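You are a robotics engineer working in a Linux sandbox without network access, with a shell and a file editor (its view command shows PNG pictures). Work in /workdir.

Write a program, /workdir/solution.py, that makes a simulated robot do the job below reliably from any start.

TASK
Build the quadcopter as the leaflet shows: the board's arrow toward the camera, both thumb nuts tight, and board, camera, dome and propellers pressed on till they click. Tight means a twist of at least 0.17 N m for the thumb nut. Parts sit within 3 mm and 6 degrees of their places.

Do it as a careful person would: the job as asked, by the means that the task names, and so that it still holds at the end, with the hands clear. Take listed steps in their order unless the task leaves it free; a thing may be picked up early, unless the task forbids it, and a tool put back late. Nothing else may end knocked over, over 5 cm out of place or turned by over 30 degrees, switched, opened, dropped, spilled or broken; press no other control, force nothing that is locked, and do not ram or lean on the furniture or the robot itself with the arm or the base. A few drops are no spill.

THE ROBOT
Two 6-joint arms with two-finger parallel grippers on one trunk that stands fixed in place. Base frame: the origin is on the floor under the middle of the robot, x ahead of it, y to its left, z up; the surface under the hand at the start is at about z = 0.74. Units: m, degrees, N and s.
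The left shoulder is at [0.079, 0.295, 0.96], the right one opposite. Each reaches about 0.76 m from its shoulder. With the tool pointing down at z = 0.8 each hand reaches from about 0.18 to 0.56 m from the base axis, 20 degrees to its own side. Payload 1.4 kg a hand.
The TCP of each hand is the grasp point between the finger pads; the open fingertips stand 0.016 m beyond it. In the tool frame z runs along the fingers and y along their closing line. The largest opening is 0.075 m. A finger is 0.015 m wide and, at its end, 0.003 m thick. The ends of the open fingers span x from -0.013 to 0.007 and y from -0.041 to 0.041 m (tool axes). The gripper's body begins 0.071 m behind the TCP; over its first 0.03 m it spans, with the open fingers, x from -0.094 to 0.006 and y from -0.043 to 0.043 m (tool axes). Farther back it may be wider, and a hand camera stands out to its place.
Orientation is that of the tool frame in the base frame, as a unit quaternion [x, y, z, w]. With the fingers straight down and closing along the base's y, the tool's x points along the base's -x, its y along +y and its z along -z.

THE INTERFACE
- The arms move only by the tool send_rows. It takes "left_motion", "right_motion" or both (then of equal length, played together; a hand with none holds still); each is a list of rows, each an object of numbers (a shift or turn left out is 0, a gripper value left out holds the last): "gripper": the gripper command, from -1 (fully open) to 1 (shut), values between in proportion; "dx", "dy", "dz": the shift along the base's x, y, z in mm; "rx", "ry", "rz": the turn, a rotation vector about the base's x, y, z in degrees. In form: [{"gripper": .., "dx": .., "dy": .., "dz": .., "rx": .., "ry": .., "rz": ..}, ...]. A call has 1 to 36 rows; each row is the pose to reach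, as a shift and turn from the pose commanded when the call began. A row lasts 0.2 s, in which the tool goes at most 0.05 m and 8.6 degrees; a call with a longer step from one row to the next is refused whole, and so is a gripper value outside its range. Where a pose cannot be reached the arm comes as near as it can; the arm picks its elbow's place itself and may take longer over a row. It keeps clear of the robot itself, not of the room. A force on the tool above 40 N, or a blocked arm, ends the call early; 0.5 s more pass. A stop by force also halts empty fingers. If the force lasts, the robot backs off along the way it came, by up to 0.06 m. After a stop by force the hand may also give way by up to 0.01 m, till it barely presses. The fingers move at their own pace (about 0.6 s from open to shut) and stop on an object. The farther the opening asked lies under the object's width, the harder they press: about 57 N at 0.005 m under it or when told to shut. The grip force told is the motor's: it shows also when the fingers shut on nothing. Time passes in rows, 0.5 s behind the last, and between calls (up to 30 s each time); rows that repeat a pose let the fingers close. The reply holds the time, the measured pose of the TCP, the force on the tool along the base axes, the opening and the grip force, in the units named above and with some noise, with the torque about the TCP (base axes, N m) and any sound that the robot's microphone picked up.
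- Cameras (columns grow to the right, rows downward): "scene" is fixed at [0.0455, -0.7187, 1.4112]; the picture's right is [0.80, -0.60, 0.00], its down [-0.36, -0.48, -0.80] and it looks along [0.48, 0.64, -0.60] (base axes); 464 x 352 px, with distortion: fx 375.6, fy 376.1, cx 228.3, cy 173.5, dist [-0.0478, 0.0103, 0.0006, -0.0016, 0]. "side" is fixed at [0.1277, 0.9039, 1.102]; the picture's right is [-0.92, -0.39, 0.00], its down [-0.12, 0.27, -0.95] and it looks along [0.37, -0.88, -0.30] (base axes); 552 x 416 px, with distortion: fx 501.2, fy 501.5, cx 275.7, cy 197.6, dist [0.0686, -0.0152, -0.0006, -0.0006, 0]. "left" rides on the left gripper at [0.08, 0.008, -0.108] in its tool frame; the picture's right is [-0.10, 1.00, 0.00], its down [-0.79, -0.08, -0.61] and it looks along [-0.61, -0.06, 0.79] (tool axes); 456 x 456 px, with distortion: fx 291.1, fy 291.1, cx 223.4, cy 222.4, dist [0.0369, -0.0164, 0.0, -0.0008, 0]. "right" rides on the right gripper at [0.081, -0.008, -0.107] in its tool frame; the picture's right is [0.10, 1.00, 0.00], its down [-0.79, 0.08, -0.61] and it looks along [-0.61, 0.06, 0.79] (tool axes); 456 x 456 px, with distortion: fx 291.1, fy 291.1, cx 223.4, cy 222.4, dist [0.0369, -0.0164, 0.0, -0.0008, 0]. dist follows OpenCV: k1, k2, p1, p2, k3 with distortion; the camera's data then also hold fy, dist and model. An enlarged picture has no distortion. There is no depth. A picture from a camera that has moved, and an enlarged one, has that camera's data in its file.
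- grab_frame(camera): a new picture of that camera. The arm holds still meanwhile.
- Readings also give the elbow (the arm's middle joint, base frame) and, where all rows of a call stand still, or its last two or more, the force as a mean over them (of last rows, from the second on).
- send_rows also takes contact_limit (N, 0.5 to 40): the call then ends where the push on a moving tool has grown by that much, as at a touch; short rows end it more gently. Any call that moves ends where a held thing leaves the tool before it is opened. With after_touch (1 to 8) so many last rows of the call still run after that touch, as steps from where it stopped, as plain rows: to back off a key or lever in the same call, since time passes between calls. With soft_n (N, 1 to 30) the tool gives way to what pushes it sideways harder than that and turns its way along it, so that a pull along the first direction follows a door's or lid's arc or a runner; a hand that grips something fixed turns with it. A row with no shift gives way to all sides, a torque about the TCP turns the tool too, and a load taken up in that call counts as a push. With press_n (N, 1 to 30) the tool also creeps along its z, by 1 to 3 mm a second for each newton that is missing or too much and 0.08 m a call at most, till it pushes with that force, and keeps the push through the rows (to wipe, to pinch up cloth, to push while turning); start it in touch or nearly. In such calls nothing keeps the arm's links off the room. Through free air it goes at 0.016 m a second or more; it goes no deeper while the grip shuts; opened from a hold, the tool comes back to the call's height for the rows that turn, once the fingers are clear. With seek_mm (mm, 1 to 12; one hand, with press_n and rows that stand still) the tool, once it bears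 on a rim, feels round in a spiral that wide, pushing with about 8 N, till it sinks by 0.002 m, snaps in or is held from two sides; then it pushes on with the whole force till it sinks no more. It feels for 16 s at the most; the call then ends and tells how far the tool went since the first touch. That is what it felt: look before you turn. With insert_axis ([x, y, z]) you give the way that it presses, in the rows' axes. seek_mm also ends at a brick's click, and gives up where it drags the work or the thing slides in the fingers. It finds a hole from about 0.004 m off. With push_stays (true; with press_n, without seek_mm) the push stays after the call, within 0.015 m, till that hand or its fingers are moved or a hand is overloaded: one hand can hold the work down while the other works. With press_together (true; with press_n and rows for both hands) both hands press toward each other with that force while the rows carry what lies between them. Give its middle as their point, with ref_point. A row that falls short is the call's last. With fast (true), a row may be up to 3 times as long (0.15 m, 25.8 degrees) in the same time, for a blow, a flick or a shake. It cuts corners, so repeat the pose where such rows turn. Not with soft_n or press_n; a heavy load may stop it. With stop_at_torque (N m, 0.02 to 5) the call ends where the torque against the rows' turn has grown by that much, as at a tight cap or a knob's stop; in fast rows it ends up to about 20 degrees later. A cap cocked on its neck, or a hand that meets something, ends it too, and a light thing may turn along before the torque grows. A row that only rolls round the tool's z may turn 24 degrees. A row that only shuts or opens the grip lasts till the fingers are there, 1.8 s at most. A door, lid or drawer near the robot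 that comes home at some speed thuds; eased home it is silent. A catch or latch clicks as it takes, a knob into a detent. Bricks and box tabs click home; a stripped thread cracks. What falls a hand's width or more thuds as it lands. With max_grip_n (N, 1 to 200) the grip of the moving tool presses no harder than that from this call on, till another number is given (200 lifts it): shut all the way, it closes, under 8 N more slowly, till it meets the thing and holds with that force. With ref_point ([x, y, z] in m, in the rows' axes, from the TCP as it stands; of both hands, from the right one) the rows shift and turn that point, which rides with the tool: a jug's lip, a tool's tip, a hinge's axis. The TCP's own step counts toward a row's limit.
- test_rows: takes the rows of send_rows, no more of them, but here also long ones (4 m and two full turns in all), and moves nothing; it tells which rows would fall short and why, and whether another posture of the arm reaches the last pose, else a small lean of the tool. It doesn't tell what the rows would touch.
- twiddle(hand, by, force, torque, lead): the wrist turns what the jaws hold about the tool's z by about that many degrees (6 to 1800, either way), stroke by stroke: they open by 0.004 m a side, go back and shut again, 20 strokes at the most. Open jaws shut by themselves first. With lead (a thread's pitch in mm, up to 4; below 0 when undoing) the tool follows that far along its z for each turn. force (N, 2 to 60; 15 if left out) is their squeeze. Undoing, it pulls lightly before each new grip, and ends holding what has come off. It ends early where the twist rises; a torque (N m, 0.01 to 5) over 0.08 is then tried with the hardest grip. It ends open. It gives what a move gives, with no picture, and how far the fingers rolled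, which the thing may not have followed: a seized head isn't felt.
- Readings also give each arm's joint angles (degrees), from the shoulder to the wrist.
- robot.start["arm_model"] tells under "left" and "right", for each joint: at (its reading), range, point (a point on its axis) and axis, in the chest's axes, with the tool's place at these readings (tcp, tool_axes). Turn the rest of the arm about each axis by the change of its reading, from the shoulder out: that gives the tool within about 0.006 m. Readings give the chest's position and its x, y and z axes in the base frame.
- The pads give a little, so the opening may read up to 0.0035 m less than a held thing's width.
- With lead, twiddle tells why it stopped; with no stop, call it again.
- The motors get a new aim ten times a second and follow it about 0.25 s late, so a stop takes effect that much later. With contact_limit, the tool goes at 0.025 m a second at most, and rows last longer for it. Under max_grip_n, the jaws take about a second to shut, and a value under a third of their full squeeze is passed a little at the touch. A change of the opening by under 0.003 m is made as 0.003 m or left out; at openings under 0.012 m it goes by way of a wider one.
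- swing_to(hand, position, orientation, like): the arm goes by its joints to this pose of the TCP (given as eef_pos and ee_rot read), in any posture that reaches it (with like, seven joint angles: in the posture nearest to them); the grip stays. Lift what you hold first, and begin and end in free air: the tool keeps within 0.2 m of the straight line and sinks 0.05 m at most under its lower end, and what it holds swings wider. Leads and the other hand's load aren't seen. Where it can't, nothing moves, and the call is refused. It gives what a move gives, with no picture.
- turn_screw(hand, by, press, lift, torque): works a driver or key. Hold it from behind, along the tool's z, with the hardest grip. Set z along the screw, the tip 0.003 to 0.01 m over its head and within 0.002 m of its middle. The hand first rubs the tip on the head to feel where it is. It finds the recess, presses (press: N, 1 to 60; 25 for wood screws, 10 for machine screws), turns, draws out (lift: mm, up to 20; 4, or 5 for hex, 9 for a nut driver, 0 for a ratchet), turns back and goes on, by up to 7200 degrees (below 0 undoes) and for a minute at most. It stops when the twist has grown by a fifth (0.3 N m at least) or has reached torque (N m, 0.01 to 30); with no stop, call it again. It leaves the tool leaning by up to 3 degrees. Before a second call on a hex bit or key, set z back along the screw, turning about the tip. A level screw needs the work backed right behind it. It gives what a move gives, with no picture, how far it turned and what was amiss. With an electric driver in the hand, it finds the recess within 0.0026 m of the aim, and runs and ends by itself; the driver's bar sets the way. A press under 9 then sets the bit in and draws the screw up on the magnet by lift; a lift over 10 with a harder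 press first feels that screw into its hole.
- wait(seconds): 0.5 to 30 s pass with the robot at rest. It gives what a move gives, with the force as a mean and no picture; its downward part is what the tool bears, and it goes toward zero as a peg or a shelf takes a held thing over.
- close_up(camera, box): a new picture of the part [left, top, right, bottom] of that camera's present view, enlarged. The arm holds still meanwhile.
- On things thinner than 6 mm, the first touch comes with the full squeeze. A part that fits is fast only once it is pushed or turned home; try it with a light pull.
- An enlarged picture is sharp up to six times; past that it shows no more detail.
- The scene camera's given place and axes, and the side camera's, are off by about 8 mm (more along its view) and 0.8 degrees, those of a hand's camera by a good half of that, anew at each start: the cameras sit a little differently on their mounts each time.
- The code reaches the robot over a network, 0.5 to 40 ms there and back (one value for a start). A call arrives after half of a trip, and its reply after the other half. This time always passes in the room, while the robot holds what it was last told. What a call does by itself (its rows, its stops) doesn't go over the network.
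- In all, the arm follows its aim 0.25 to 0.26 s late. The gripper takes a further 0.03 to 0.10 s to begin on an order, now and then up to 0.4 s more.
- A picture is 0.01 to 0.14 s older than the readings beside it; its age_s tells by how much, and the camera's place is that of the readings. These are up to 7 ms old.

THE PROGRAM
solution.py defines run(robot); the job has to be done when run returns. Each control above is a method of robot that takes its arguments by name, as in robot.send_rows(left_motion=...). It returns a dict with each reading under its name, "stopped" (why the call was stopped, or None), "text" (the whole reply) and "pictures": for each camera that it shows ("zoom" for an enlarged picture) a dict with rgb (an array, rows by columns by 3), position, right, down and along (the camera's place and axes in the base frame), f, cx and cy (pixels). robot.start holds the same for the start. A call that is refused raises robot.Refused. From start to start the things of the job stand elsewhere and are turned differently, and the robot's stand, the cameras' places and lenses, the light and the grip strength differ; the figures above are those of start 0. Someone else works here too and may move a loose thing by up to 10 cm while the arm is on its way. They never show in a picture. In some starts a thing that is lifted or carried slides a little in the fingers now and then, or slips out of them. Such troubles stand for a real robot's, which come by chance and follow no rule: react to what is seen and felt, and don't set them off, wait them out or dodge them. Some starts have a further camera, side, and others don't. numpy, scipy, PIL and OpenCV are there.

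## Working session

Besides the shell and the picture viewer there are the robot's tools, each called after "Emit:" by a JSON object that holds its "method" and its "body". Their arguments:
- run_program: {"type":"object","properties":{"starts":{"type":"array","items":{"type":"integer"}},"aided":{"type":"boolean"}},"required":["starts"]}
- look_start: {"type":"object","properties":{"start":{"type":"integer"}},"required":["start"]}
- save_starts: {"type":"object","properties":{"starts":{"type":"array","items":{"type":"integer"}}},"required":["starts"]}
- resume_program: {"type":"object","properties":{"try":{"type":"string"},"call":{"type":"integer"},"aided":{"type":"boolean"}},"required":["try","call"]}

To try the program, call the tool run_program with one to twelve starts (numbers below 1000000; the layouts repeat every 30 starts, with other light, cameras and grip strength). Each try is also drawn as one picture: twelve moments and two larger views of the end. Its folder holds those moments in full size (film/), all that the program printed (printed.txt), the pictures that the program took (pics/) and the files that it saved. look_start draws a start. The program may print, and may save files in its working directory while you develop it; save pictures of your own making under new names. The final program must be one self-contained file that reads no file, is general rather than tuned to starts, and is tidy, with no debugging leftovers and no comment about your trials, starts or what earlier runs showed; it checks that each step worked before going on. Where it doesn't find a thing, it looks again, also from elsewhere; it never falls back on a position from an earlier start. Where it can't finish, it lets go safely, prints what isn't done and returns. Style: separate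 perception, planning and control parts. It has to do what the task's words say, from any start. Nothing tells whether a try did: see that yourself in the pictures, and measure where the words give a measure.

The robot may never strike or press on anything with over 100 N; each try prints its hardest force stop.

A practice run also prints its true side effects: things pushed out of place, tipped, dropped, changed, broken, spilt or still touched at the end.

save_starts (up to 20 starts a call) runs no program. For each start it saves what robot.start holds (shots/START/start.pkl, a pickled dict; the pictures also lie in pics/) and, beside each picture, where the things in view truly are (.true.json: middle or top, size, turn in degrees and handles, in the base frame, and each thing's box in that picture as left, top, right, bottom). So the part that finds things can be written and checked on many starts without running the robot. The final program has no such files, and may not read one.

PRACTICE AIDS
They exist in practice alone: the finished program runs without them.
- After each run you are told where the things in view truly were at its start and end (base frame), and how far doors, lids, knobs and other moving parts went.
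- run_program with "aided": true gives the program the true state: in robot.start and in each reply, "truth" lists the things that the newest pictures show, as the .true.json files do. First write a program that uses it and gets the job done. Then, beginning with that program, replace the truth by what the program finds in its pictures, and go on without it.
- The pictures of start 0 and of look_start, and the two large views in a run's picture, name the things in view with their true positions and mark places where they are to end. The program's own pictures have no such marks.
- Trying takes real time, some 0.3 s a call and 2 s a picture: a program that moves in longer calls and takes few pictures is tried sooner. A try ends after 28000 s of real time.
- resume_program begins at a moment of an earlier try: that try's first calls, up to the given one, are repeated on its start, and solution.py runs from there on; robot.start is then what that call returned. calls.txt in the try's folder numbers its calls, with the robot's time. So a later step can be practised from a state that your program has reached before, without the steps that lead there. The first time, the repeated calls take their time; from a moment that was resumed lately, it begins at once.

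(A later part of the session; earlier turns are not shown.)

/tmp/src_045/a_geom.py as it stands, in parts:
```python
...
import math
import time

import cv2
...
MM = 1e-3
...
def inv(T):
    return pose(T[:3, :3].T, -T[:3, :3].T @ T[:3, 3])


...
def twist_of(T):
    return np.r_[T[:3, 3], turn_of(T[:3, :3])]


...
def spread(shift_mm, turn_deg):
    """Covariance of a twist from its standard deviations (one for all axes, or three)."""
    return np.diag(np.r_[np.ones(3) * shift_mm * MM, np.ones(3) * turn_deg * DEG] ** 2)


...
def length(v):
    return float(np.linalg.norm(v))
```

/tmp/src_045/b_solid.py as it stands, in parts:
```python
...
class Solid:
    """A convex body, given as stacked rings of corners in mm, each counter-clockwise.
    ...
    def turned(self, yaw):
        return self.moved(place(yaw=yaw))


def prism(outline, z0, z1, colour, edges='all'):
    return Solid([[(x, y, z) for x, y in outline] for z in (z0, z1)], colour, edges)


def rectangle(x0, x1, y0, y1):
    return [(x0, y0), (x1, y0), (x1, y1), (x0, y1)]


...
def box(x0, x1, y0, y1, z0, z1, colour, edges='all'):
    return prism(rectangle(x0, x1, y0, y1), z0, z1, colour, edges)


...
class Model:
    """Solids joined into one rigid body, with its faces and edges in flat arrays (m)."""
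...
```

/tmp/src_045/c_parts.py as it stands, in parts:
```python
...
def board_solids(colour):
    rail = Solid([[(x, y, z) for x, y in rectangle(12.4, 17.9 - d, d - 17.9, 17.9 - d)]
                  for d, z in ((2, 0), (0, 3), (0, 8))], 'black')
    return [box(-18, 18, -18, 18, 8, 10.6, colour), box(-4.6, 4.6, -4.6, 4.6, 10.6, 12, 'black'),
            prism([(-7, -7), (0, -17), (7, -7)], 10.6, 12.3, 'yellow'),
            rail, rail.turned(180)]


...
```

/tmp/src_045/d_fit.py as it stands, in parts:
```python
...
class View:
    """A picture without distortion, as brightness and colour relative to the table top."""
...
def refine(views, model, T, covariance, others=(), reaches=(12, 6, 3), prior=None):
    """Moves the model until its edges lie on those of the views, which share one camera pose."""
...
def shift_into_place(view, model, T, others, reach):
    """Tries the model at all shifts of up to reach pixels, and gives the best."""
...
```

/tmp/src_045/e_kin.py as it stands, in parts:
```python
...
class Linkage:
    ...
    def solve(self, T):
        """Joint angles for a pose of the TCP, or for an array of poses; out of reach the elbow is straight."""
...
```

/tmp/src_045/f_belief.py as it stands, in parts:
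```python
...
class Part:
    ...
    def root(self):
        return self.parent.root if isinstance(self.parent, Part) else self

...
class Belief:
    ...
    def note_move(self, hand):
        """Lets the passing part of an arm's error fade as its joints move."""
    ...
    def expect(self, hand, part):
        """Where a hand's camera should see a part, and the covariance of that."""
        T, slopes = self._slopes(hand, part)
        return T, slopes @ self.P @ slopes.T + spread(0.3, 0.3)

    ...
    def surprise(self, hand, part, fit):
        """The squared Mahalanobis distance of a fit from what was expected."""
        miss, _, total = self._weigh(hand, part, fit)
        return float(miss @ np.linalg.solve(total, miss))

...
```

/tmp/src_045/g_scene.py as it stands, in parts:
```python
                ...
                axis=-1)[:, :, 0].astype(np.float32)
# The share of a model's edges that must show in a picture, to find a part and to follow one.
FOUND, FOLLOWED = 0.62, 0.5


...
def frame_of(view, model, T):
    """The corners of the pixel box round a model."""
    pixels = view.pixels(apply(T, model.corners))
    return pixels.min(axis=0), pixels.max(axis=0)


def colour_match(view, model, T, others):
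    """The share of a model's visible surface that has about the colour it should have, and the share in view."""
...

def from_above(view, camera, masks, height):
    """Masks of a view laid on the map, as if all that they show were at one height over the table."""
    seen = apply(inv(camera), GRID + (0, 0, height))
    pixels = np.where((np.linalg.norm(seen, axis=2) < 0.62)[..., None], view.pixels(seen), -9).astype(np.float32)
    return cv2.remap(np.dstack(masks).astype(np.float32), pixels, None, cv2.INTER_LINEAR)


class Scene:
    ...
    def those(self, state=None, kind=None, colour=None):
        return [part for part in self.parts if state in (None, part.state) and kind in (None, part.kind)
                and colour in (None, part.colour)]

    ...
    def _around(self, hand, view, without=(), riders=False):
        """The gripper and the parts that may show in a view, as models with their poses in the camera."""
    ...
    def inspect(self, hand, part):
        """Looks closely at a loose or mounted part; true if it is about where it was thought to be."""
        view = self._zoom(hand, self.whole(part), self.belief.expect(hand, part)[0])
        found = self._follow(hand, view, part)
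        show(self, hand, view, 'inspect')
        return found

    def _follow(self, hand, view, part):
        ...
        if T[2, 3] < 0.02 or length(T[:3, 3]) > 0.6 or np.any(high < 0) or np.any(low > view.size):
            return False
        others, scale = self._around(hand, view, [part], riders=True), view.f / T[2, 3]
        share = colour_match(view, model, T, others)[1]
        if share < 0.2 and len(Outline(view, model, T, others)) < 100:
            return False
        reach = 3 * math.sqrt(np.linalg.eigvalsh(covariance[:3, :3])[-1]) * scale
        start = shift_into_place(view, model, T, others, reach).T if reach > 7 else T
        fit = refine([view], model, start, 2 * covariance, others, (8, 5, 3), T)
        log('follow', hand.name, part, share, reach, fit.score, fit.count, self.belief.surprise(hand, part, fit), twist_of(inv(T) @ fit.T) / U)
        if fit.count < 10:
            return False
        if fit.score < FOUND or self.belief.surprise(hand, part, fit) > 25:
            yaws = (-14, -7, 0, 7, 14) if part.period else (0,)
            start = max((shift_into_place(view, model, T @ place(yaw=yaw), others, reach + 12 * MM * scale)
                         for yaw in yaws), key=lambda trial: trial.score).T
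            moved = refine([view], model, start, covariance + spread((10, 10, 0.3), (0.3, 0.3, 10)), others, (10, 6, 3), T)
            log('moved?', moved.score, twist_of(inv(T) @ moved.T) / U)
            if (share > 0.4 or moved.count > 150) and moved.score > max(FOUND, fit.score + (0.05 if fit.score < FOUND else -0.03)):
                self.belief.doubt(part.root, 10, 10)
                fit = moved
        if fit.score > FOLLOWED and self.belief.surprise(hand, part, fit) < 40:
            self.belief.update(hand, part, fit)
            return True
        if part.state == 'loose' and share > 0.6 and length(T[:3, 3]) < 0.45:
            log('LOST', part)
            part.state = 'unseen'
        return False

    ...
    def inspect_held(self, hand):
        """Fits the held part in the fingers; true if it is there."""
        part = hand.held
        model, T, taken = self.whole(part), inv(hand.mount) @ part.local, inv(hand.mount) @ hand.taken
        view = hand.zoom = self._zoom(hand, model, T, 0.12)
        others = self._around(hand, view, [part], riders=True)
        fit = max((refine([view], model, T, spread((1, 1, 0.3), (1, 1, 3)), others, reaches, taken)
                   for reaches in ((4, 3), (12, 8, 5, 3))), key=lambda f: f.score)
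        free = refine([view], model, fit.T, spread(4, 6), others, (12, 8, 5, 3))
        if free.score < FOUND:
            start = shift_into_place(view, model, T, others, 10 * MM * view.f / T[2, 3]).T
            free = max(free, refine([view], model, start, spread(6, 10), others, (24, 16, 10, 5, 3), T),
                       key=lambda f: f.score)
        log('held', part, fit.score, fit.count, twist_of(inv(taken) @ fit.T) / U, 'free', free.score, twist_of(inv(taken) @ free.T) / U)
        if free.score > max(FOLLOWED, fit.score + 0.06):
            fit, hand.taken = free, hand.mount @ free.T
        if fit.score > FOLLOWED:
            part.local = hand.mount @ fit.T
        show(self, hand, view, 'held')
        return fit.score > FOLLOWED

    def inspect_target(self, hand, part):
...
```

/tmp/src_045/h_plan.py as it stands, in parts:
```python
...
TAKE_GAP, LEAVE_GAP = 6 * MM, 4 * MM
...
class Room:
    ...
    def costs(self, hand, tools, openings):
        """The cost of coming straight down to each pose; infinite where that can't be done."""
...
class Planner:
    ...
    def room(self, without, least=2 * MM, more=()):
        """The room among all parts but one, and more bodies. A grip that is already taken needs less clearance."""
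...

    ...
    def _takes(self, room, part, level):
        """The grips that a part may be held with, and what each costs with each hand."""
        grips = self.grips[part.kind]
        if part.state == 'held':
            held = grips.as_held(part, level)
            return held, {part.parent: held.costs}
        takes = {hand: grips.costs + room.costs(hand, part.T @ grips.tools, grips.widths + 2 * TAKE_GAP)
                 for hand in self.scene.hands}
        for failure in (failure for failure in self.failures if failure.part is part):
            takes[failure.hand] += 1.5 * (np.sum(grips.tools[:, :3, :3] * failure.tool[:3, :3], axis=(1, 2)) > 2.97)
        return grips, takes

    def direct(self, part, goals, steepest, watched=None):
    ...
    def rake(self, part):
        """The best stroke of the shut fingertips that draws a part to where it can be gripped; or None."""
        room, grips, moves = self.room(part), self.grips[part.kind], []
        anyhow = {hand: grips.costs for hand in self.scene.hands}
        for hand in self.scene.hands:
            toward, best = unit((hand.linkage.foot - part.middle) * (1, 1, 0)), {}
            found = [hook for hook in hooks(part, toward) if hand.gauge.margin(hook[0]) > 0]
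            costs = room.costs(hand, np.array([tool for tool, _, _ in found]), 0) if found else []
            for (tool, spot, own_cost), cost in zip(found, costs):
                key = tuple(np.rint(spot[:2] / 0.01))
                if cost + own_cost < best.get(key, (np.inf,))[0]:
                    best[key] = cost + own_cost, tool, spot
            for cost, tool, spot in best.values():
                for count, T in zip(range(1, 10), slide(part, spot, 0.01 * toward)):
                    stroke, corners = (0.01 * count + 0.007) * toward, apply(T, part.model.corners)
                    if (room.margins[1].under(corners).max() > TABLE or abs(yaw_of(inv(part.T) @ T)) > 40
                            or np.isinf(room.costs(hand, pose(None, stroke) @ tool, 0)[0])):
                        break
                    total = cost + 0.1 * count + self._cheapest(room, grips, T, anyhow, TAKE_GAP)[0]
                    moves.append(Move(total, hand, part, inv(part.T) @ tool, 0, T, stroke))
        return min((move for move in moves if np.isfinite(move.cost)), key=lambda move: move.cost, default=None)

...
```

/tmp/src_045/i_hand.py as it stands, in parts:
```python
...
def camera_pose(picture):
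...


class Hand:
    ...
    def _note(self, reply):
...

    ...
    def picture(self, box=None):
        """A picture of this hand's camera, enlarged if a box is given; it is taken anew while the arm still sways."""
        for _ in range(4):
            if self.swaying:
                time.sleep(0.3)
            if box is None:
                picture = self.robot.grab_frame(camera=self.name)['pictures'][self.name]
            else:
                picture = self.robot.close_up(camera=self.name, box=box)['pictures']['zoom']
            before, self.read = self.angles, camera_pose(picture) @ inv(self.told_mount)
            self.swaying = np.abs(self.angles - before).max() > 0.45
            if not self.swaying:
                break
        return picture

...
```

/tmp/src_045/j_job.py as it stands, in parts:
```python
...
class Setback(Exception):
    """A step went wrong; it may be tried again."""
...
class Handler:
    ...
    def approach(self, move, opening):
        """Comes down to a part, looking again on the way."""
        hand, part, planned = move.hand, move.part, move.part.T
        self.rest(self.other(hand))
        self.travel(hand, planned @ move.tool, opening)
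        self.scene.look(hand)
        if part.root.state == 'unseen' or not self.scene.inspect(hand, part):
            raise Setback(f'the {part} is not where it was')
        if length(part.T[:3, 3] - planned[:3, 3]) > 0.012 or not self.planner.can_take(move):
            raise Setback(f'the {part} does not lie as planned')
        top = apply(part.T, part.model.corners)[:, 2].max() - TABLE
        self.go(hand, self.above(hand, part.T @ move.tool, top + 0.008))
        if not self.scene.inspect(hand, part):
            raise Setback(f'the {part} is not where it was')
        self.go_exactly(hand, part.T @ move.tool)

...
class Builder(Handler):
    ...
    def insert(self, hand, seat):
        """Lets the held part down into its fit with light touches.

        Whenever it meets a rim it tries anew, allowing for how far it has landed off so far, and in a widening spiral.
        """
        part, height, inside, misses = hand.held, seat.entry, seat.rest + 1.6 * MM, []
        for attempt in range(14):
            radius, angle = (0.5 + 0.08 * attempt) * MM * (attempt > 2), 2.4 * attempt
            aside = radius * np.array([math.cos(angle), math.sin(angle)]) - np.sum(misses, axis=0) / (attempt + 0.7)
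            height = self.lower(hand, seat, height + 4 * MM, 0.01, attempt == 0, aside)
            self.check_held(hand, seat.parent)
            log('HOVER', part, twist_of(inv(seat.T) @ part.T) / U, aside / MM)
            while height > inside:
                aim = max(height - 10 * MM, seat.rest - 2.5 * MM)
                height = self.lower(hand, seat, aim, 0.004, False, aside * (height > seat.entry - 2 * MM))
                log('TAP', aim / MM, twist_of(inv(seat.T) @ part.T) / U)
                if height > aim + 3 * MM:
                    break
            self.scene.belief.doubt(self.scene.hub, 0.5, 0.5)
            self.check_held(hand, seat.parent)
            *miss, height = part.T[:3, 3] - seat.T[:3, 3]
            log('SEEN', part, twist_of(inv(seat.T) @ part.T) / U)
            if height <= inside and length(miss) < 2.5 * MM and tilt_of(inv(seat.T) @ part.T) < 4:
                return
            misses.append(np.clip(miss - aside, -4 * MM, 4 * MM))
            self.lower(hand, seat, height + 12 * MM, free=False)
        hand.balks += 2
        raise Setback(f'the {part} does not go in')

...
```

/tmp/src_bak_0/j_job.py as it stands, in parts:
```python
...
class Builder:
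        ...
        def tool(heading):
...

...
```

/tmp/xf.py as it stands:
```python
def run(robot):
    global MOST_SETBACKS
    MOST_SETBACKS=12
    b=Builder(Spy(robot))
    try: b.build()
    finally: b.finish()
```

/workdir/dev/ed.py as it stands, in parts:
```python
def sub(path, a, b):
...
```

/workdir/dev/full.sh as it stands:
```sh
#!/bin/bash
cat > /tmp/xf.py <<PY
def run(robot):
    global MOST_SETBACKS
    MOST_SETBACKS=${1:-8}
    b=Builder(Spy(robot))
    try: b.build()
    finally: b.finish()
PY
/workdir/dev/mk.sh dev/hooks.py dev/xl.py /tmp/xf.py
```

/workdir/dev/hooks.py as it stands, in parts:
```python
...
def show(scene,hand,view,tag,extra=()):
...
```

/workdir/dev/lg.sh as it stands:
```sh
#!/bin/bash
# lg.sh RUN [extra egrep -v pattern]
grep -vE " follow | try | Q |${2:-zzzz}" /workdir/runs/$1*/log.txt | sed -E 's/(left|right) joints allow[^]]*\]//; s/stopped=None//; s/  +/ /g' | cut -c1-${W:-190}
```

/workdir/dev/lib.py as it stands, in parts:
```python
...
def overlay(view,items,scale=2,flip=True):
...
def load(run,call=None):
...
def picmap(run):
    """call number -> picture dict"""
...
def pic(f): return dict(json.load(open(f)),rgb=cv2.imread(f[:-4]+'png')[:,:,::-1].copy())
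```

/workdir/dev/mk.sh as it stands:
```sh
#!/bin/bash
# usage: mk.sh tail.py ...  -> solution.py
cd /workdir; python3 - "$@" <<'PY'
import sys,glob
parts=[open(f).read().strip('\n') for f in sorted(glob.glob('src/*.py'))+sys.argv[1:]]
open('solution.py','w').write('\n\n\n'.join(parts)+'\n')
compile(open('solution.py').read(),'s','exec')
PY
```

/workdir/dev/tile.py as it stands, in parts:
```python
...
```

```bash
cd /workdir; export OMP_NUM_THREADS=1 OPENBLAS_NUM_THREADS=1; cat > /tmp/b2.py <<'E'
exec(open('/workdir/dev/lib.py').read())
run='045_start156'; pm=picmap(run); ims=[]
def variants():
    yield 'old',board_solids('green')
    for zt,bev,kind in ((8.7,.7,'outline'),(8.7,.7,'all'),(9,.7,'outline'),(8.4,1.2,'outline')):
        rail = Solid([[(x, y, z) for x, y in rectangle(12.4, 17.9 - d, d - 17.9, 17.9 - d)] for d, z in ((bev, 0), (0, bev), (0, zt))], 'black',kind)
        yield (zt,bev,kind),[box(-18, 18, -18, 18, zt, 10.6, 'green'), box(-4.6, 4.6, -4.6, 4.6, 10.6, 12, 'black'), prism([(-7, -7), (0, -17), (7, -7)], 10.6, 12.3, 'yellow'), rail, rail.turned(180)]
for snap,c in ((232,237),(241,246)):
    b=load(run,snap); h=b.hands[1]; p=pic(pm[c]); v=View(p,h.white); h.read=camera_pose(p)@inv(h.told_mount); h.opening=.048
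    b.scene.belief.note_move(h)
    part=b.scene.those(None,'board')[0]; T,cov=b.scene.belief.expect(h,part); others=b.scene._around(h,v,[part])
    row=[]
    for name,s in variants():
        m=Model(s)
        st=shift_into_place(v,m,T,others,40).T
        f=refine([v],m,st,spread(3,3),others,(12,8,5,3))
        print(name,round(f.score,2),f.count,twist_of(inv(T)@f.T)/U,colour_match(v,m,f.T,others))
        if len(row)<2:
            im=overlay(v,[(m,f.T)],3); lo,hi=frame_of(v,m,f.T); cc=(v.size-(lo+hi)/2)*3
            x,y=cc.astype(int); row.append(im[max(y-200,0):y+200,x-330:x+330])
    ims.append(np.hstack(row))
cv2.imwrite('v/a.png',np.vstack(ims))
E
python3 /tmp/b2.py
```

```text
old 0.48 256.4 [ 3.97 -1.68 -1.2  -0.08 -0.12  0.24] (0.6391752577319587, 1.0)
(8.7, 0.7, 'outline') 0.7 223.60000000000002 [ 2.9  -1.7  -1.37 -0.04 -0.09  0.25] (0.6615384615384615, 1.0)
(8.7, 0.7, 'all') 0.69 259.20000000000005 [ 2.83 -1.71 -1.4  -0.05  0.09  0.26] (0.6683760683760683, 1.0)
(9, 0.7, 'outline') 0.66 223.60000000000002 [ 3.05 -1.69 -1.33 -0.01 -0.28  0.21] (0.6393162393162393, 1.0)
(8.4, 1.2, 'outline') 0.69 222.0 [ 3.56 -1.67 -1.25  0.01 -0.31  0.19] (0.6717948717948717, 1.0)
old 0.47 258.40000000000003 [ 2.84 -1.52  0.15 -0.59  0.14  0.12] (0.6357388316151202, 1.0)
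(8.7, 0.7, 'outline') 0.7 223.60000000000002 [ 2.27 -1.5   0.08 -0.03  0.    0.18] (0.6739864864864865, 1.0)
(8.7, 0.7, 'all') 0.69 259.6 [ 2.2  -1.52  0.06 -0.06  0.18  0.27] (0.6750841750841751, 1.0)
(9, 0.7, 'outline') 0.66 223.4 [ 2.43 -1.49  0.12 -0.01 -0.2   0.22] (0.6661045531197302, 1.0)
(8.4, 1.2, 'outline') 0.69 221.8 [ 2.92 -1.49  0.2  -0.03 -0.21  0.26] (0.6795952782462057, 1.0)
```

View /workdir/v/a.png

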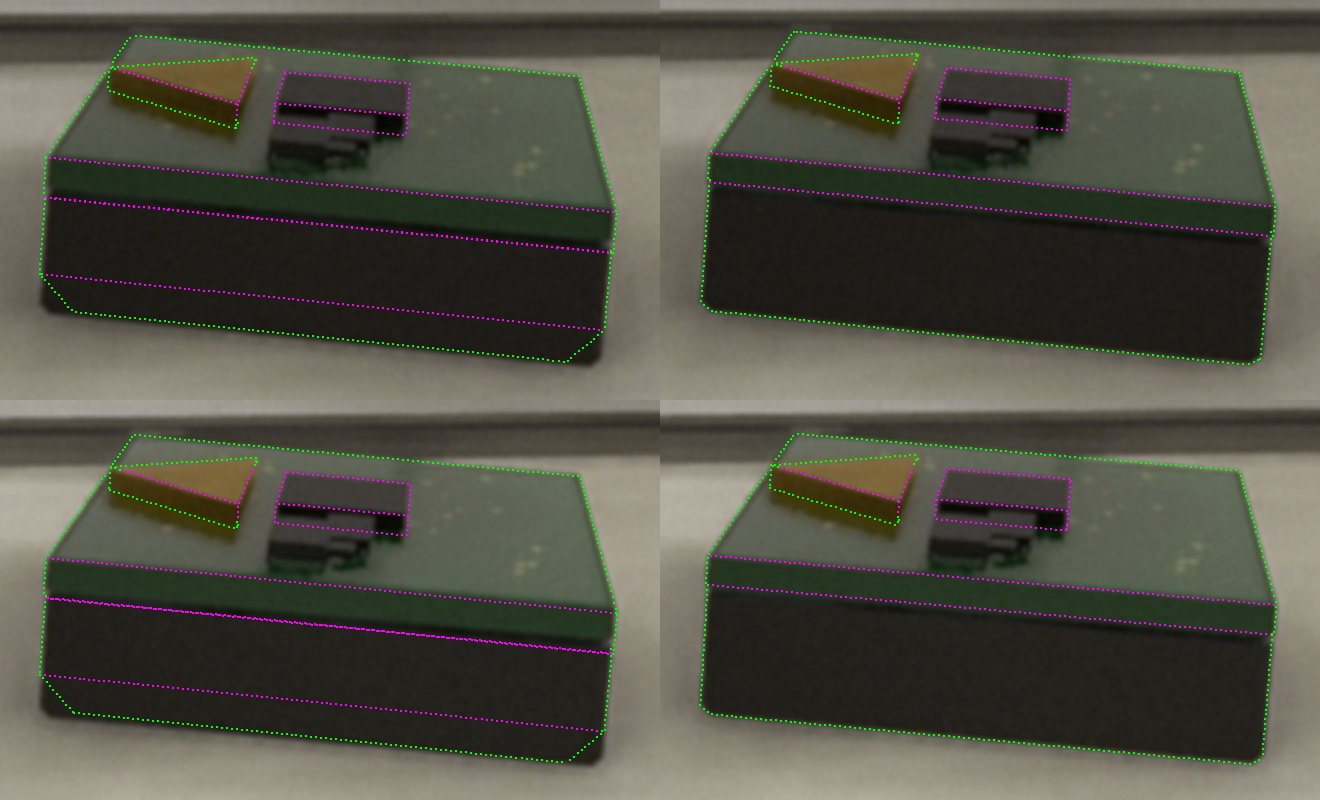

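```bash
cd /workdir; cat dev/hooks.py; cat dev/ed.py; python3 - <<'E'
import sys; sys.path.insert(0,'/workdir/dev')
from ed import *
sub('c_parts.py',"""                  for d, z in ((2, 0), (0, 3), (0, 8))], 'black')
    return [box(-18, 18, -18, 18, 8, 10.6, colour), box(-4.6, 4.6, -4.6, 4.6, 10.6, 12, 'black'),
            prism([(-7, -7), (0, -17), (7, -7)], 10.6, 12.3, 'yellow'),
            rail, rail.turned(180)]""","""                  for d, z in ((0.7, 0), (0, 0.7), (0, 8.7))], 'black', 'outline')
    return [box(-18, 18, -18, 18, 8.7, 10.6, colour), box(-4.6, 4.6, -4.6, 4.6, 10.6, 12, 'black'),
            prism([(-7, -7), (0, -17), (7, -7)], 10.6, 12.3, 'yellow'), rail, rail.turned(180)]""")
E
W=170 dev/lg.sh 045_start203 "zzzz" | awk '$1>=225 && $1<=240' | head -60; sed -n 225,240p runs/045_start203/calls.txt
```

```text
import pickle, os, sys, time, traceback
U=np.array([MM]*3+[DEG]*3)
np.set_printoptions(linewidth=250,suppress=True,precision=2)
class Enough(Exception): pass
class DEV: stop=1e9; calls=0; t=0.0; f=None; n=0; show=True
def fmt(x):
    if isinstance(x,(float,np.floating)): return f'{x:.2f}'
    if isinstance(x,tuple): return '('+' '.join(fmt(y) for y in x)+')'
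    if isinstance(x,dict) and 'text' in x:
        extra=[l for l in x['text'].split('\n') if not any(l.startswith(k+':') for k in x if k not in('stopped',))]
        return f"stopped={x.get('stopped')} "+' | '.join(extra)[:700]+' '+' '.join(f"{k}={v}" for k,v in x.items() if k not in('text','pictures','stopped','t') and not k.startswith(('left_','right_','chest')))
    return str(x)
def log(*a):
    if DEV.f is None: DEV.f=open('log.txt','a',buffering=1)
    if a[0]=='Q': a=a[:5]+tuple(' '.join(f'{v:.3f}' for v in x) for x in a[5:])
    if a[0]=='rows': r=a[4]; h=a[1]; a=a+('F',r[h+'_force'],'M',r[h+'_torque'],'w',r[h+'_width'])
    DEV.f.write(f'{DEV.calls} {DEV.t:.0f}s '+' '.join(fmt(x) for x in a)+'\n')
def show(scene,hand,view,tag,extra=()):
    if not DEV.show: return
    im=np.clip(view.rgb*np.array([190,185,170]),0,255).astype(np.uint8)[:,:,::-1].copy()
    items=scene._around(hand,view)+list(extra)
    for k,(m,T) in enumerate(items):
        o=Outline(view,m,T,[x for j,x in enumerate(items) if j!=k],spacing=4)
        for q,s in zip(view.pixels(apply(T,o.points)).round().astype(int),o.signed): im[q[1],q[0]]=(0,255,0) if s else (255,0,255)
    cv2.putText(im,f'{DEV.calls} {tag}',(4,448),0,.5,(0,255,255))
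    cv2.imwrite(f'o{DEV.calls:04d}_{tag}.jpg',im,[1,92,cv2.IMWRITE_JPEG_SAMPLING_FACTOR,cv2.IMWRITE_JPEG_SAMPLING_FACTOR_444])
class Spy:
    def __init__(s,r): s._r=r; s.start=r.start; s.Refused=r.Refused
    def __getattr__(s,k):
        f=getattr(s._r,k)
        def g(**kw):
            DEV.calls+=1; r=f(**kw); DEV.t=r.get('t',DEV.t); return r
        return g
class Pk(pickle.Pickler):
    def persistent_id(s,o):
        if isinstance(o,Spy): return 'robot'
        if isinstance(o,type) and globals().get(o.__name__) is o and o.__module__==Spy.__module__: return 'C'+o.__name__
def snap(b,name):
    for h in b.hands:
        h.zoom=None
        if h.view is not None: h.view._smooth,h.view._fields={},{}
    with open(f'snap_{name}.pkl','wb') as f: Pk(f,2).dump((b,DEV.calls))
    log('SNAP',name)
def unsnap(path,robot):
    class Up(pickle.Unpickler):
        def persistent_load(s,p): return robot if p=='robot' else globals()[p[1:]]
    b,DEV.calls=Up(open(path,'rb')).load(); b.troubles=(Setback,robot.Refused if robot else Setback); return b
def checkpoint(b,shaken=False):
    if b.planner and not shaken:
        t=b.troubles; b.troubles=None; snap(b,str(DEV.calls)); b.troubles=t
        if DEV.calls>DEV.stop: raise Enough
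def sub(path, a, b):
    path=path if path[0]=='/' else '/workdir/src/'+path; s=open(path).read()
    assert s.count(a)==1, (path,s.count(a),a)
    open(path,'w').write(s.replace(a,b))
def cut(path, a, b, new):
    """replace from the start of a up to (not including) b"""
    path=path if path[0]=='/' else '/workdir/src/'+path; s=open(path).read()
    assert s.count(a)==1, (path,s.count(a),a)
    i=s.index(a); j=s.index(b,i+1) if b else len(s)
    open(path,'w').write(s[:i]+new+s[j:])
225 209s held red camera 0.73 147.00 [ 0.05 0.51 0.02 -0.81 -0.07 -0.04] free 0.73 [ 0.04 0.47 0.02 -0.94 -0.05 0.01]
225 209s SEEN red camera [ 0.88 0.62 4.82 -0.28 0.01 -0.3 ]
226 210s rows left 1 {} F [2.8, -3.8, -1.5] M [-0.05, 0.03, 0.0] w 0.02
227 210s rows left 1 {} F [3.6, -2.2, 0.7] M [0.0, 0.05, -0.03] w 0.02
228 210s held red camera 0.71 149.00 [ 0.04 0.63 0.07 -0.61 -0.04 -0.03] free 0.71 [ 0.05 0.58 0.07 -0.71 -0.11 -0.01]
228 210s HOVER red camera [ 0.65 0.29 10.18 0.41 -0.39 -0.04] [-0.37 0.51]
229 212s rows left 3 {} F [3.0, -2.7, -0.2] M [0.08, 0.04, -0.01] w 0.02
229 212s TAP 0.15 [ 0.17 -0. 1.67 0.1 -0.2 0.02]
230 212s held red camera 0.68 156.00 [ 0.05 0.61 -0.1 -0.82 -0.11 -0.02] free 0.68 [ 0.08 0.68 -0.29 -0.97 -0.14 -0.06]
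230 212s SEEN red camera [-0.03 -0.07 1.19 -0.05 -0.23 -0.17]
231 215s rows right 11 {} F [-0.9, -1.2, 0.9] M [-0.05, 0.04, 0.07] w 0.00
233 215s moved? 0.72 [ 5.72 -10.06 -4.16 -1.29 -1.02 -0.56]
233 215s moved? 0.66 [ -2.02 -24.12 -3.73 -0.2 -0.16 -2.84]
233 215s moved? 0.39 [-0.7 -0.45 0.01 -0.01 -0.01 -4.35]
233 215s moved? 0.74 [-16.76 20.48 -8.16 1.39 1.2 0.35]
233 215s moved? 0.85 [11.84 18.56 -1.21 0.12 -0.08 -8.96]
234 217s rows right 4 {} F [-0.6, -1.4, -1.6] M [0.06, -0.05, 0.04] w 0.00
235 217s moved? 0.75 [-4.49 16.21 4.95 1.25 0.65 0.8 ]
235 217s moved? 0.41 [-17.68 -10.83 0.86 -0.19 0.13 -0.29]
235 217s LOST green board
235 217s moved? 0.63 [ 4.68 50.13 5.59 0.29 0.08 9.22]
235 217s LOST red arm
235 217s moved? 0.68 [14.62 23.89 1.76 0.18 -0.08 -1.14]
235 217s moved? 0.17 [-7.73 11.34 -0.58 0.05 0.06 10.23]
235 217s LOST blue prop
235 217s moved? 0.35 [-18.23 -14.01 0.41 -0.04 -0.07 -16.86]
235 217s LOST orange prop
235 217s moved? 0.74 [ 27.16 -33.17 7.78 -1.55 -1.24 -1.59]
238 217s confirm orange prop 0.17 167.20 (0.11 1.00) 21.83
239 220s rows right 3 {} F [-11.3, -2.7, 2.6] M [0.03, -0.02, 0.03] w 0.00
240 223s rows right 12 {'press_n': 4, 'insert_axis': [0, 0, -1], 'push_stays': True} F [-2.0, -1.7, 4.1] M [0.0, 0.04, -0.01] w 0.00
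240 223s HOLD [-5.18 2.52 2.53 -1.63 -0.48 -0.05]
225 208.9 s close_up
226 209.7 s send_rows
227 210.4 s send_rows
228 210.7 s close_up
229 211.9 s send_rows
230 212.2 s close_up
231 215.1 s send_rows
232 215.3 s grab_frame
233 215.7 s grab_frame
234 217.4 s send_rows
235 217.7 s grab_frame
236 218.0 s close_up
237 218.3 s close_up
238 218.7 s close_up
239 219.8 s send_rows
240 222.8 s send_rows
```

```bash
cd /workdir; export OMP_NUM_THREADS=1 OPENBLAS_NUM_THREADS=1; cat > /tmp/s1.py <<'E'
exec(open('/workdir/dev/lib.py').read())
first=[];later=[]
for run in ('045_start203','045_start156','045_start161','045_start167'):
    pm=picmap(run); b=load(run)
    prev=None
    for c in sorted(pm):
        p=json.load(open(pm[c])); C=camera_pose(p)
        if c-1 in pm and prev is not None and length(C[:3,3]-prev[:3,3])<.05:
            h=b.hands[0] if C[1,3]>0 else b.hands[1]
            ds=[np.abs(h.linkage.solve(C@inv(h.told_mount))-h.linkage.solve(prev@inv(h.told_mount))).max() for h in b.hands]
            (later if c-2 in pm else first).append(min(ds))
        prev=C
for n,x in(('first',first),('later',later)): print(n,len(x),np.percentile(x,[10,50,75,90,95,98,99,100]))
E
python3 /tmp/s1.py
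```

```text
first 441 [0.   0.01 0.02 0.04 0.08 0.14 0.2  0.63]
later 190 [0.   0.   0.   0.01 0.02 0.03 0.07 0.55]
```

```bash
cd /workdir; export OMP_NUM_THREADS=1 OPENBLAS_NUM_THREADS=1; python3 - <<'E'
import sys; sys.path.insert(0,'/workdir/dev')
from ed import *
sub('i_hand.py',"""        for _ in range(4):
            if self.swaying:
                time.sleep(0.3)
""","""        for _ in range(5):
            if self.swaying:
                self._note(self.robot.wait(seconds=0.5))
""")
sub('i_hand.py',".max() > 0.45",".max() > 0.12")
sub('a_geom.py',"import time\n","")
sub('g_scene.py','''# The share of a model's edges that must show in a picture, to find a part and to follow one.
FOUND, FOLLOWED = 0.62, 0.5
''','''# The share of a model's edges that must show in a picture: to find a part, to follow one, and to do so with more signs.
FOUND, FOLLOWED, FAINT = 0.62, 0.5, 0.38
''')
sub('g_scene.py','''def from_above(''','''def convincing(view, model, others, fit, second):
    """Whether a fit shows its model: by its edges alone, or else by its colours and a second fit that agrees."""
    return fit.score > FOLLOWED or (fit.score > FAINT and length((second.T - fit.T)[:3, 3]) < 1.5 * MM
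                                    and colour_match(view, model, fit.T, others)[0] > 0.5)


def from_above(''')
sub('g_scene.py',"""        fit = refine([view], model, start, 2 * covariance, others, (8, 5, 3), T)
""","""        fit = moved = refine([view], model, start, 2 * covariance, others, (8, 5, 3), T)
""")
sub('g_scene.py',"""        if fit.score > FOLLOWED and self.belief.surprise(hand, part, fit) < 40:""","""        if convincing(view, model, others, fit, moved) and self.belief.surprise(hand, part, fit) < 40:""")
sub('g_scene.py',"""        if fit.score > FOLLOWED:
            part.local = hand.mount @ fit.T
        show(self, hand, view, 'held')
        return fit.score > FOLLOWED
""","""        there = convincing(view, model, others, fit, free)
        if there:
            part.local = hand.mount @ fit.T
        show(self, hand, view, 'held')
        return there
""")
sub('j_job.py',"""        if part.root.state == 'unseen' or not self.scene.inspect(hand, part):
            raise Setback(f'the {part} is not where it was')
        if length(part.T""","""        if part.root.state != 'unseen':
            self.scene.inspect(hand, part)
        if part.root.state == 'unseen':
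            raise Setback(f'the {part} is not where it was')
        if length(part.T""")
sub('h_plan.py',"""        takes = {hand: grips.costs + room.costs(hand, part.T @ grips.tools, grips.widths + 2 * TAKE_GAP)
                 for hand in self.scene.hands}
        for failure in (failure for failure in self.failures if failure.part is part):
            takes[failure.hand] += 1.5 * (np.sum(grips.tools[:, :3, :3] * failure.tool[:3, :3], axis=(1, 2)) > 2.97)
        return grips, takes
""","""        return grips, {hand: grips.costs + room.costs(hand, part.T @ grips.tools, grips.widths + 2 * TAKE_GAP)
                       + self._shunned(hand, part, grips.tools) for hand in self.scene.hands}

    def _shunned(self, hand, part, tools):
        \"\"\"The cost of tool poses on a part for being like those with which a hand has failed there.\"\"\"
        return sum(1.5 * (np.sum(tools[..., :3, :3] * failure.tool[:3, :3], axis=(-2, -1)) > 2.97)
                   for failure in self.failures if failure.part is part and failure.hand is hand)
""")
sub('h_plan.py',"""                key = tuple(np.rint(spot[:2] / 0.01))
                if cost + own_cost < best.get(key, (np.inf,))[0]:
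                    best[key] = cost + own_cost, tool, spot
""","""                key = tuple(np.rint(spot[:2] / 0.01))
                cost += own_cost + self._shunned(hand, part, inv(part.T) @ tool)
                if cost < best.get(key, (np.inf,))[0]:
                    best[key] = cost, tool, spot
""")
sub('j_job.py',"for attempt in range(14):","for attempt in range(16):")
sub('j_job.py',"(0.5 + 0.08 * attempt)","(0.4 + 0.11 * attempt)")
E
cat dev/slips.py; for r in 031 041 042 044 045; do python3 dev/slips.py $r; done 2>&1 | cut -c1-220
```

```text
import sys,re,glob
for d in sorted(glob.glob('/workdir/runs/'+sys.argv[1]+'*')):
    out=[]
    for l in open(d+'/log.txt'):
        m=re.match(r'(\d+) \d+s held (\w+ \w+) ([\d.]+) ([\d.]+) \[(.*?)\] free ([\d.]+) \[(.*?)\]',l)
        if m:
            a,f=float(m[3]),float(m[6]); v=[float(x) for x in m[7].split()]
            if f>max(.5,a+.06) and (max(map(abs,v[:3]))>4 or max(map(abs,v[3:]))>5): out.append(f"{m[1]}:{m[2].split()[1]}({max(map(abs,v[:3])):.0f}mm,{max(v[3:],key=abs):.0f}°)")
        if 'left the tool' in l: out.append(l.split()[0]+':LEFT')
    print(d.split('/')[-1],' '.join(out))
031_start31 156:LEFT 331:LEFT
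031_start33 996:LEFT
031_start34 
031_start35 
031_start38 
031_start40 1047:LEFT
031_start41 
031_start42 
041_start103 
041_start104 
041_start106 179:board(2mm,-10°)
041_start107 
041_start108 
041_start109 
041_start111 250:board(3mm,18°) 252:board(3mm,12°)
041_start112 
041_start115 
041_start117 
041_start90 262:LEFT
041_start99 
042_start118 
042_start119 
042_start122 
042_start126 229:board(2mm,-6°)
042_start127 
042_start128 
042_start129 845:LEFT
042_start135 
042_start140 
042_start143 
042_start144 
042_start146 230:board(8mm,-6°) 232:board(7mm,6°)
044_start136 969:LEFT
044_start137 287:LEFT
044_start141 86:LEFT 187:LEFT
044_start150 890:LEFT 1027:LEFT
044_start151 
044_start152 
044_start154 817:guard(4mm,-1°)
044_start155 
044_start157 
044_start160 
044_start173 
044_start176 
045_start153 
045_start156 137:hub(6mm,7°)
045_start158 
045_start159 
045_start161 363:plate(6mm,0°) 1010:LEFT
045_start162 1091:LEFT
045_start163 
045_start167 
045_start172 
045_start180 
045_start187 391:LEFT 506:LEFT
045_start203 406:LEFT
```

```bash
cd /workdir; export OMP_NUM_THREADS=1 OPENBLAS_NUM_THREADS=1; for d in runs/0{31,41,42,44,45}_start*; do awk -v d=$(basename $d) '/ MOVE /{m=$0} /left the tool/{print d, substr(m,1,110), "||", $1}' $d/log.txt; done; W=200 dev/lg.sh 045_start203 "zzzz" | awk '$1>=398 && $1<=412' | head -40; ls runs/045_start203 | grep -E "^o04[01]"
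```

```text
031_start31 147 263s MOVE grey hub right 1.57 tilt 16.00 [45.11  0.14] [40.  0.] -90.00 aside || 156
031_start31 322 512s MOVE red arm right 0.75 tilt 0.00 [ 40.98 -29.54] [31.33 -8.55] -135.43 seat || 331
031_start33 971 1207s MOVE blue prop right 4.40 tilt 16.00 [ 55.12 -34.21] [42.75 -8.35] -49.07 seat || 996
031_start40 1023 1242s MOVE orange prop right 1.02 tilt 0.00 [ 50.83 -20.16] [ 27.14 -10.18] 45.54 seat || 1047
041_start90 252 250s MOVE red arm right 0.61 tilt 0.00 [ 44.55 -20.2 ] [26.99 -8.78] -134.84 seat || 262
042_start129 837 946s MOVE yellow guard right 3.21 tilt 0.00 [ 50.95 -27.98] [27.36  6.52] 134.18 seat || 845
044_start136 941 1023s MOVE blue prop right 2.99 tilt 8.00 [ 52.1  -20.82] [44.3  -4.16] -46.17 seat || 969
044_start137 278 268s MOVE white arm left 1.17 tilt 0.00 [46.24 25.31] [44.33  4.07] 45.30 seat || 287
044_start141 77 66s MOVE grey hub left 2.00 tilt 24.00 [45.08  3.36] [37.5  2. ] -90.00 aside || 86
044_start141 179 169s MOVE teal battery left 3.69 tilt 0.00 [23.18  9.52] [39. 38.] 90.00 aside || 187
044_start150 882 961s MOVE yellow guard left 2.59 tilt 0.00 [51.13 24.06] [28.36  8.36] 133.98 seat || 890
044_start150 995 1068s MOVE blue prop left 1.77 tilt 0.00 [35.41 38.26] [28.5   8.52] -46.15 seat || 1027
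045_start161 1000 1082s MOVE teal battery right 1.85 tilt 0.00 [ 26.44 -21.22] [35.23  4.26] 85.22 seat || 1010
045_start162 1079 1188s MOVE teal battery left 0.12 tilt 0.00 [36.97 27.97] [36.11  4.63] 84.28 seat || 1091
045_start187 381 400s MOVE red arm left 0.62 tilt 0.00 [38.45 19.08] [28.98  4.71] 134.93 seat || 391
045_start187 498 502s MOVE black plate right 0.16 tilt 0.00 [ 46.99 -28.04] [37.33 -3.61] -90.20 seat || 506
045_start203 397 401s MOVE white arm left 1.47 tilt 8.00 [39.03 25.48] [48.35  6.1 ] 46.09 seat || 406
398 404s rows right 9 {} stops so far=1, the hardest at 40 N F [-3.3, 0.0, -1.1] M [0.11, -0.11, 0.09] w 0.08
399 407s rows left 13 {} stops so far=1, the hardest at 40 N F [-5.2, 0.8, 0.2] M [-0.03, 0.02, 0.03] w 0.04
402 408s rows left 1 {} stops so far=1, the hardest at 40 N F [0.2, -0.1, 1.1] M [0.0, 0.05, -0.04] w 0.04
404 410s rows left 3 {} stops so far=1, the hardest at 40 N F [-0.6, 0.7, 1.9] M [-0.02, 0.07, -0.05] w 0.04
404 410s take error [-0.5 0.03 0.26 -0.12 0.08 -0.02]
405 411s rows left 1 {} stops so far=1, the hardest at 40 N F [-1.7, 0.8, 1.2] M [-0.01, -0.06, -0.01] w 0.03
405 411s gripped white arm 26.50 27.90
406 412s rows left 3 {} stopped=stopped in row 3 (left hand): the held thing left the tool; the commanded pose is now the measured one stops so far=1, the hardest at 40 N stopped in row 3 (left hand)=
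406 412s SETBACK the left hand was stopped
408 415s rows left 10 {} stops so far=1, the hardest at 40 N F [-0.1, -0.2, -1.4] M [-0.03, -0.06, -0.01] w 0.07
410 418s rows left 6 {} stops so far=1, the hardest at 40 N F [4.2, 0.8, 0.3] M [0.02, -0.05, 0.05] w 0.07
411 422s rows right 20 {} stops so far=1, the hardest at 40 N F [0.5, 1.1, 0.0] M [-0.03, 0.12, -0.03] w 0.08
o0400_look.jpg
o0401_inspect.jpg
o0403_inspect.jpg
o0409_look.jpg
o0413_look.jpg
o0416_look.jpg
o0418_look.jpg
```

```bash
cd /workdir; sed -i 's/^import pickle, os, sys, time, traceback/import pickle, os, sys, time, traceback/' dev/hooks.py; dev/full.sh 12; rm -rf /tmp/src_046; cp -r src /tmp/src_046; grep -n "time\." solution.py
```

```text
(no output)
```

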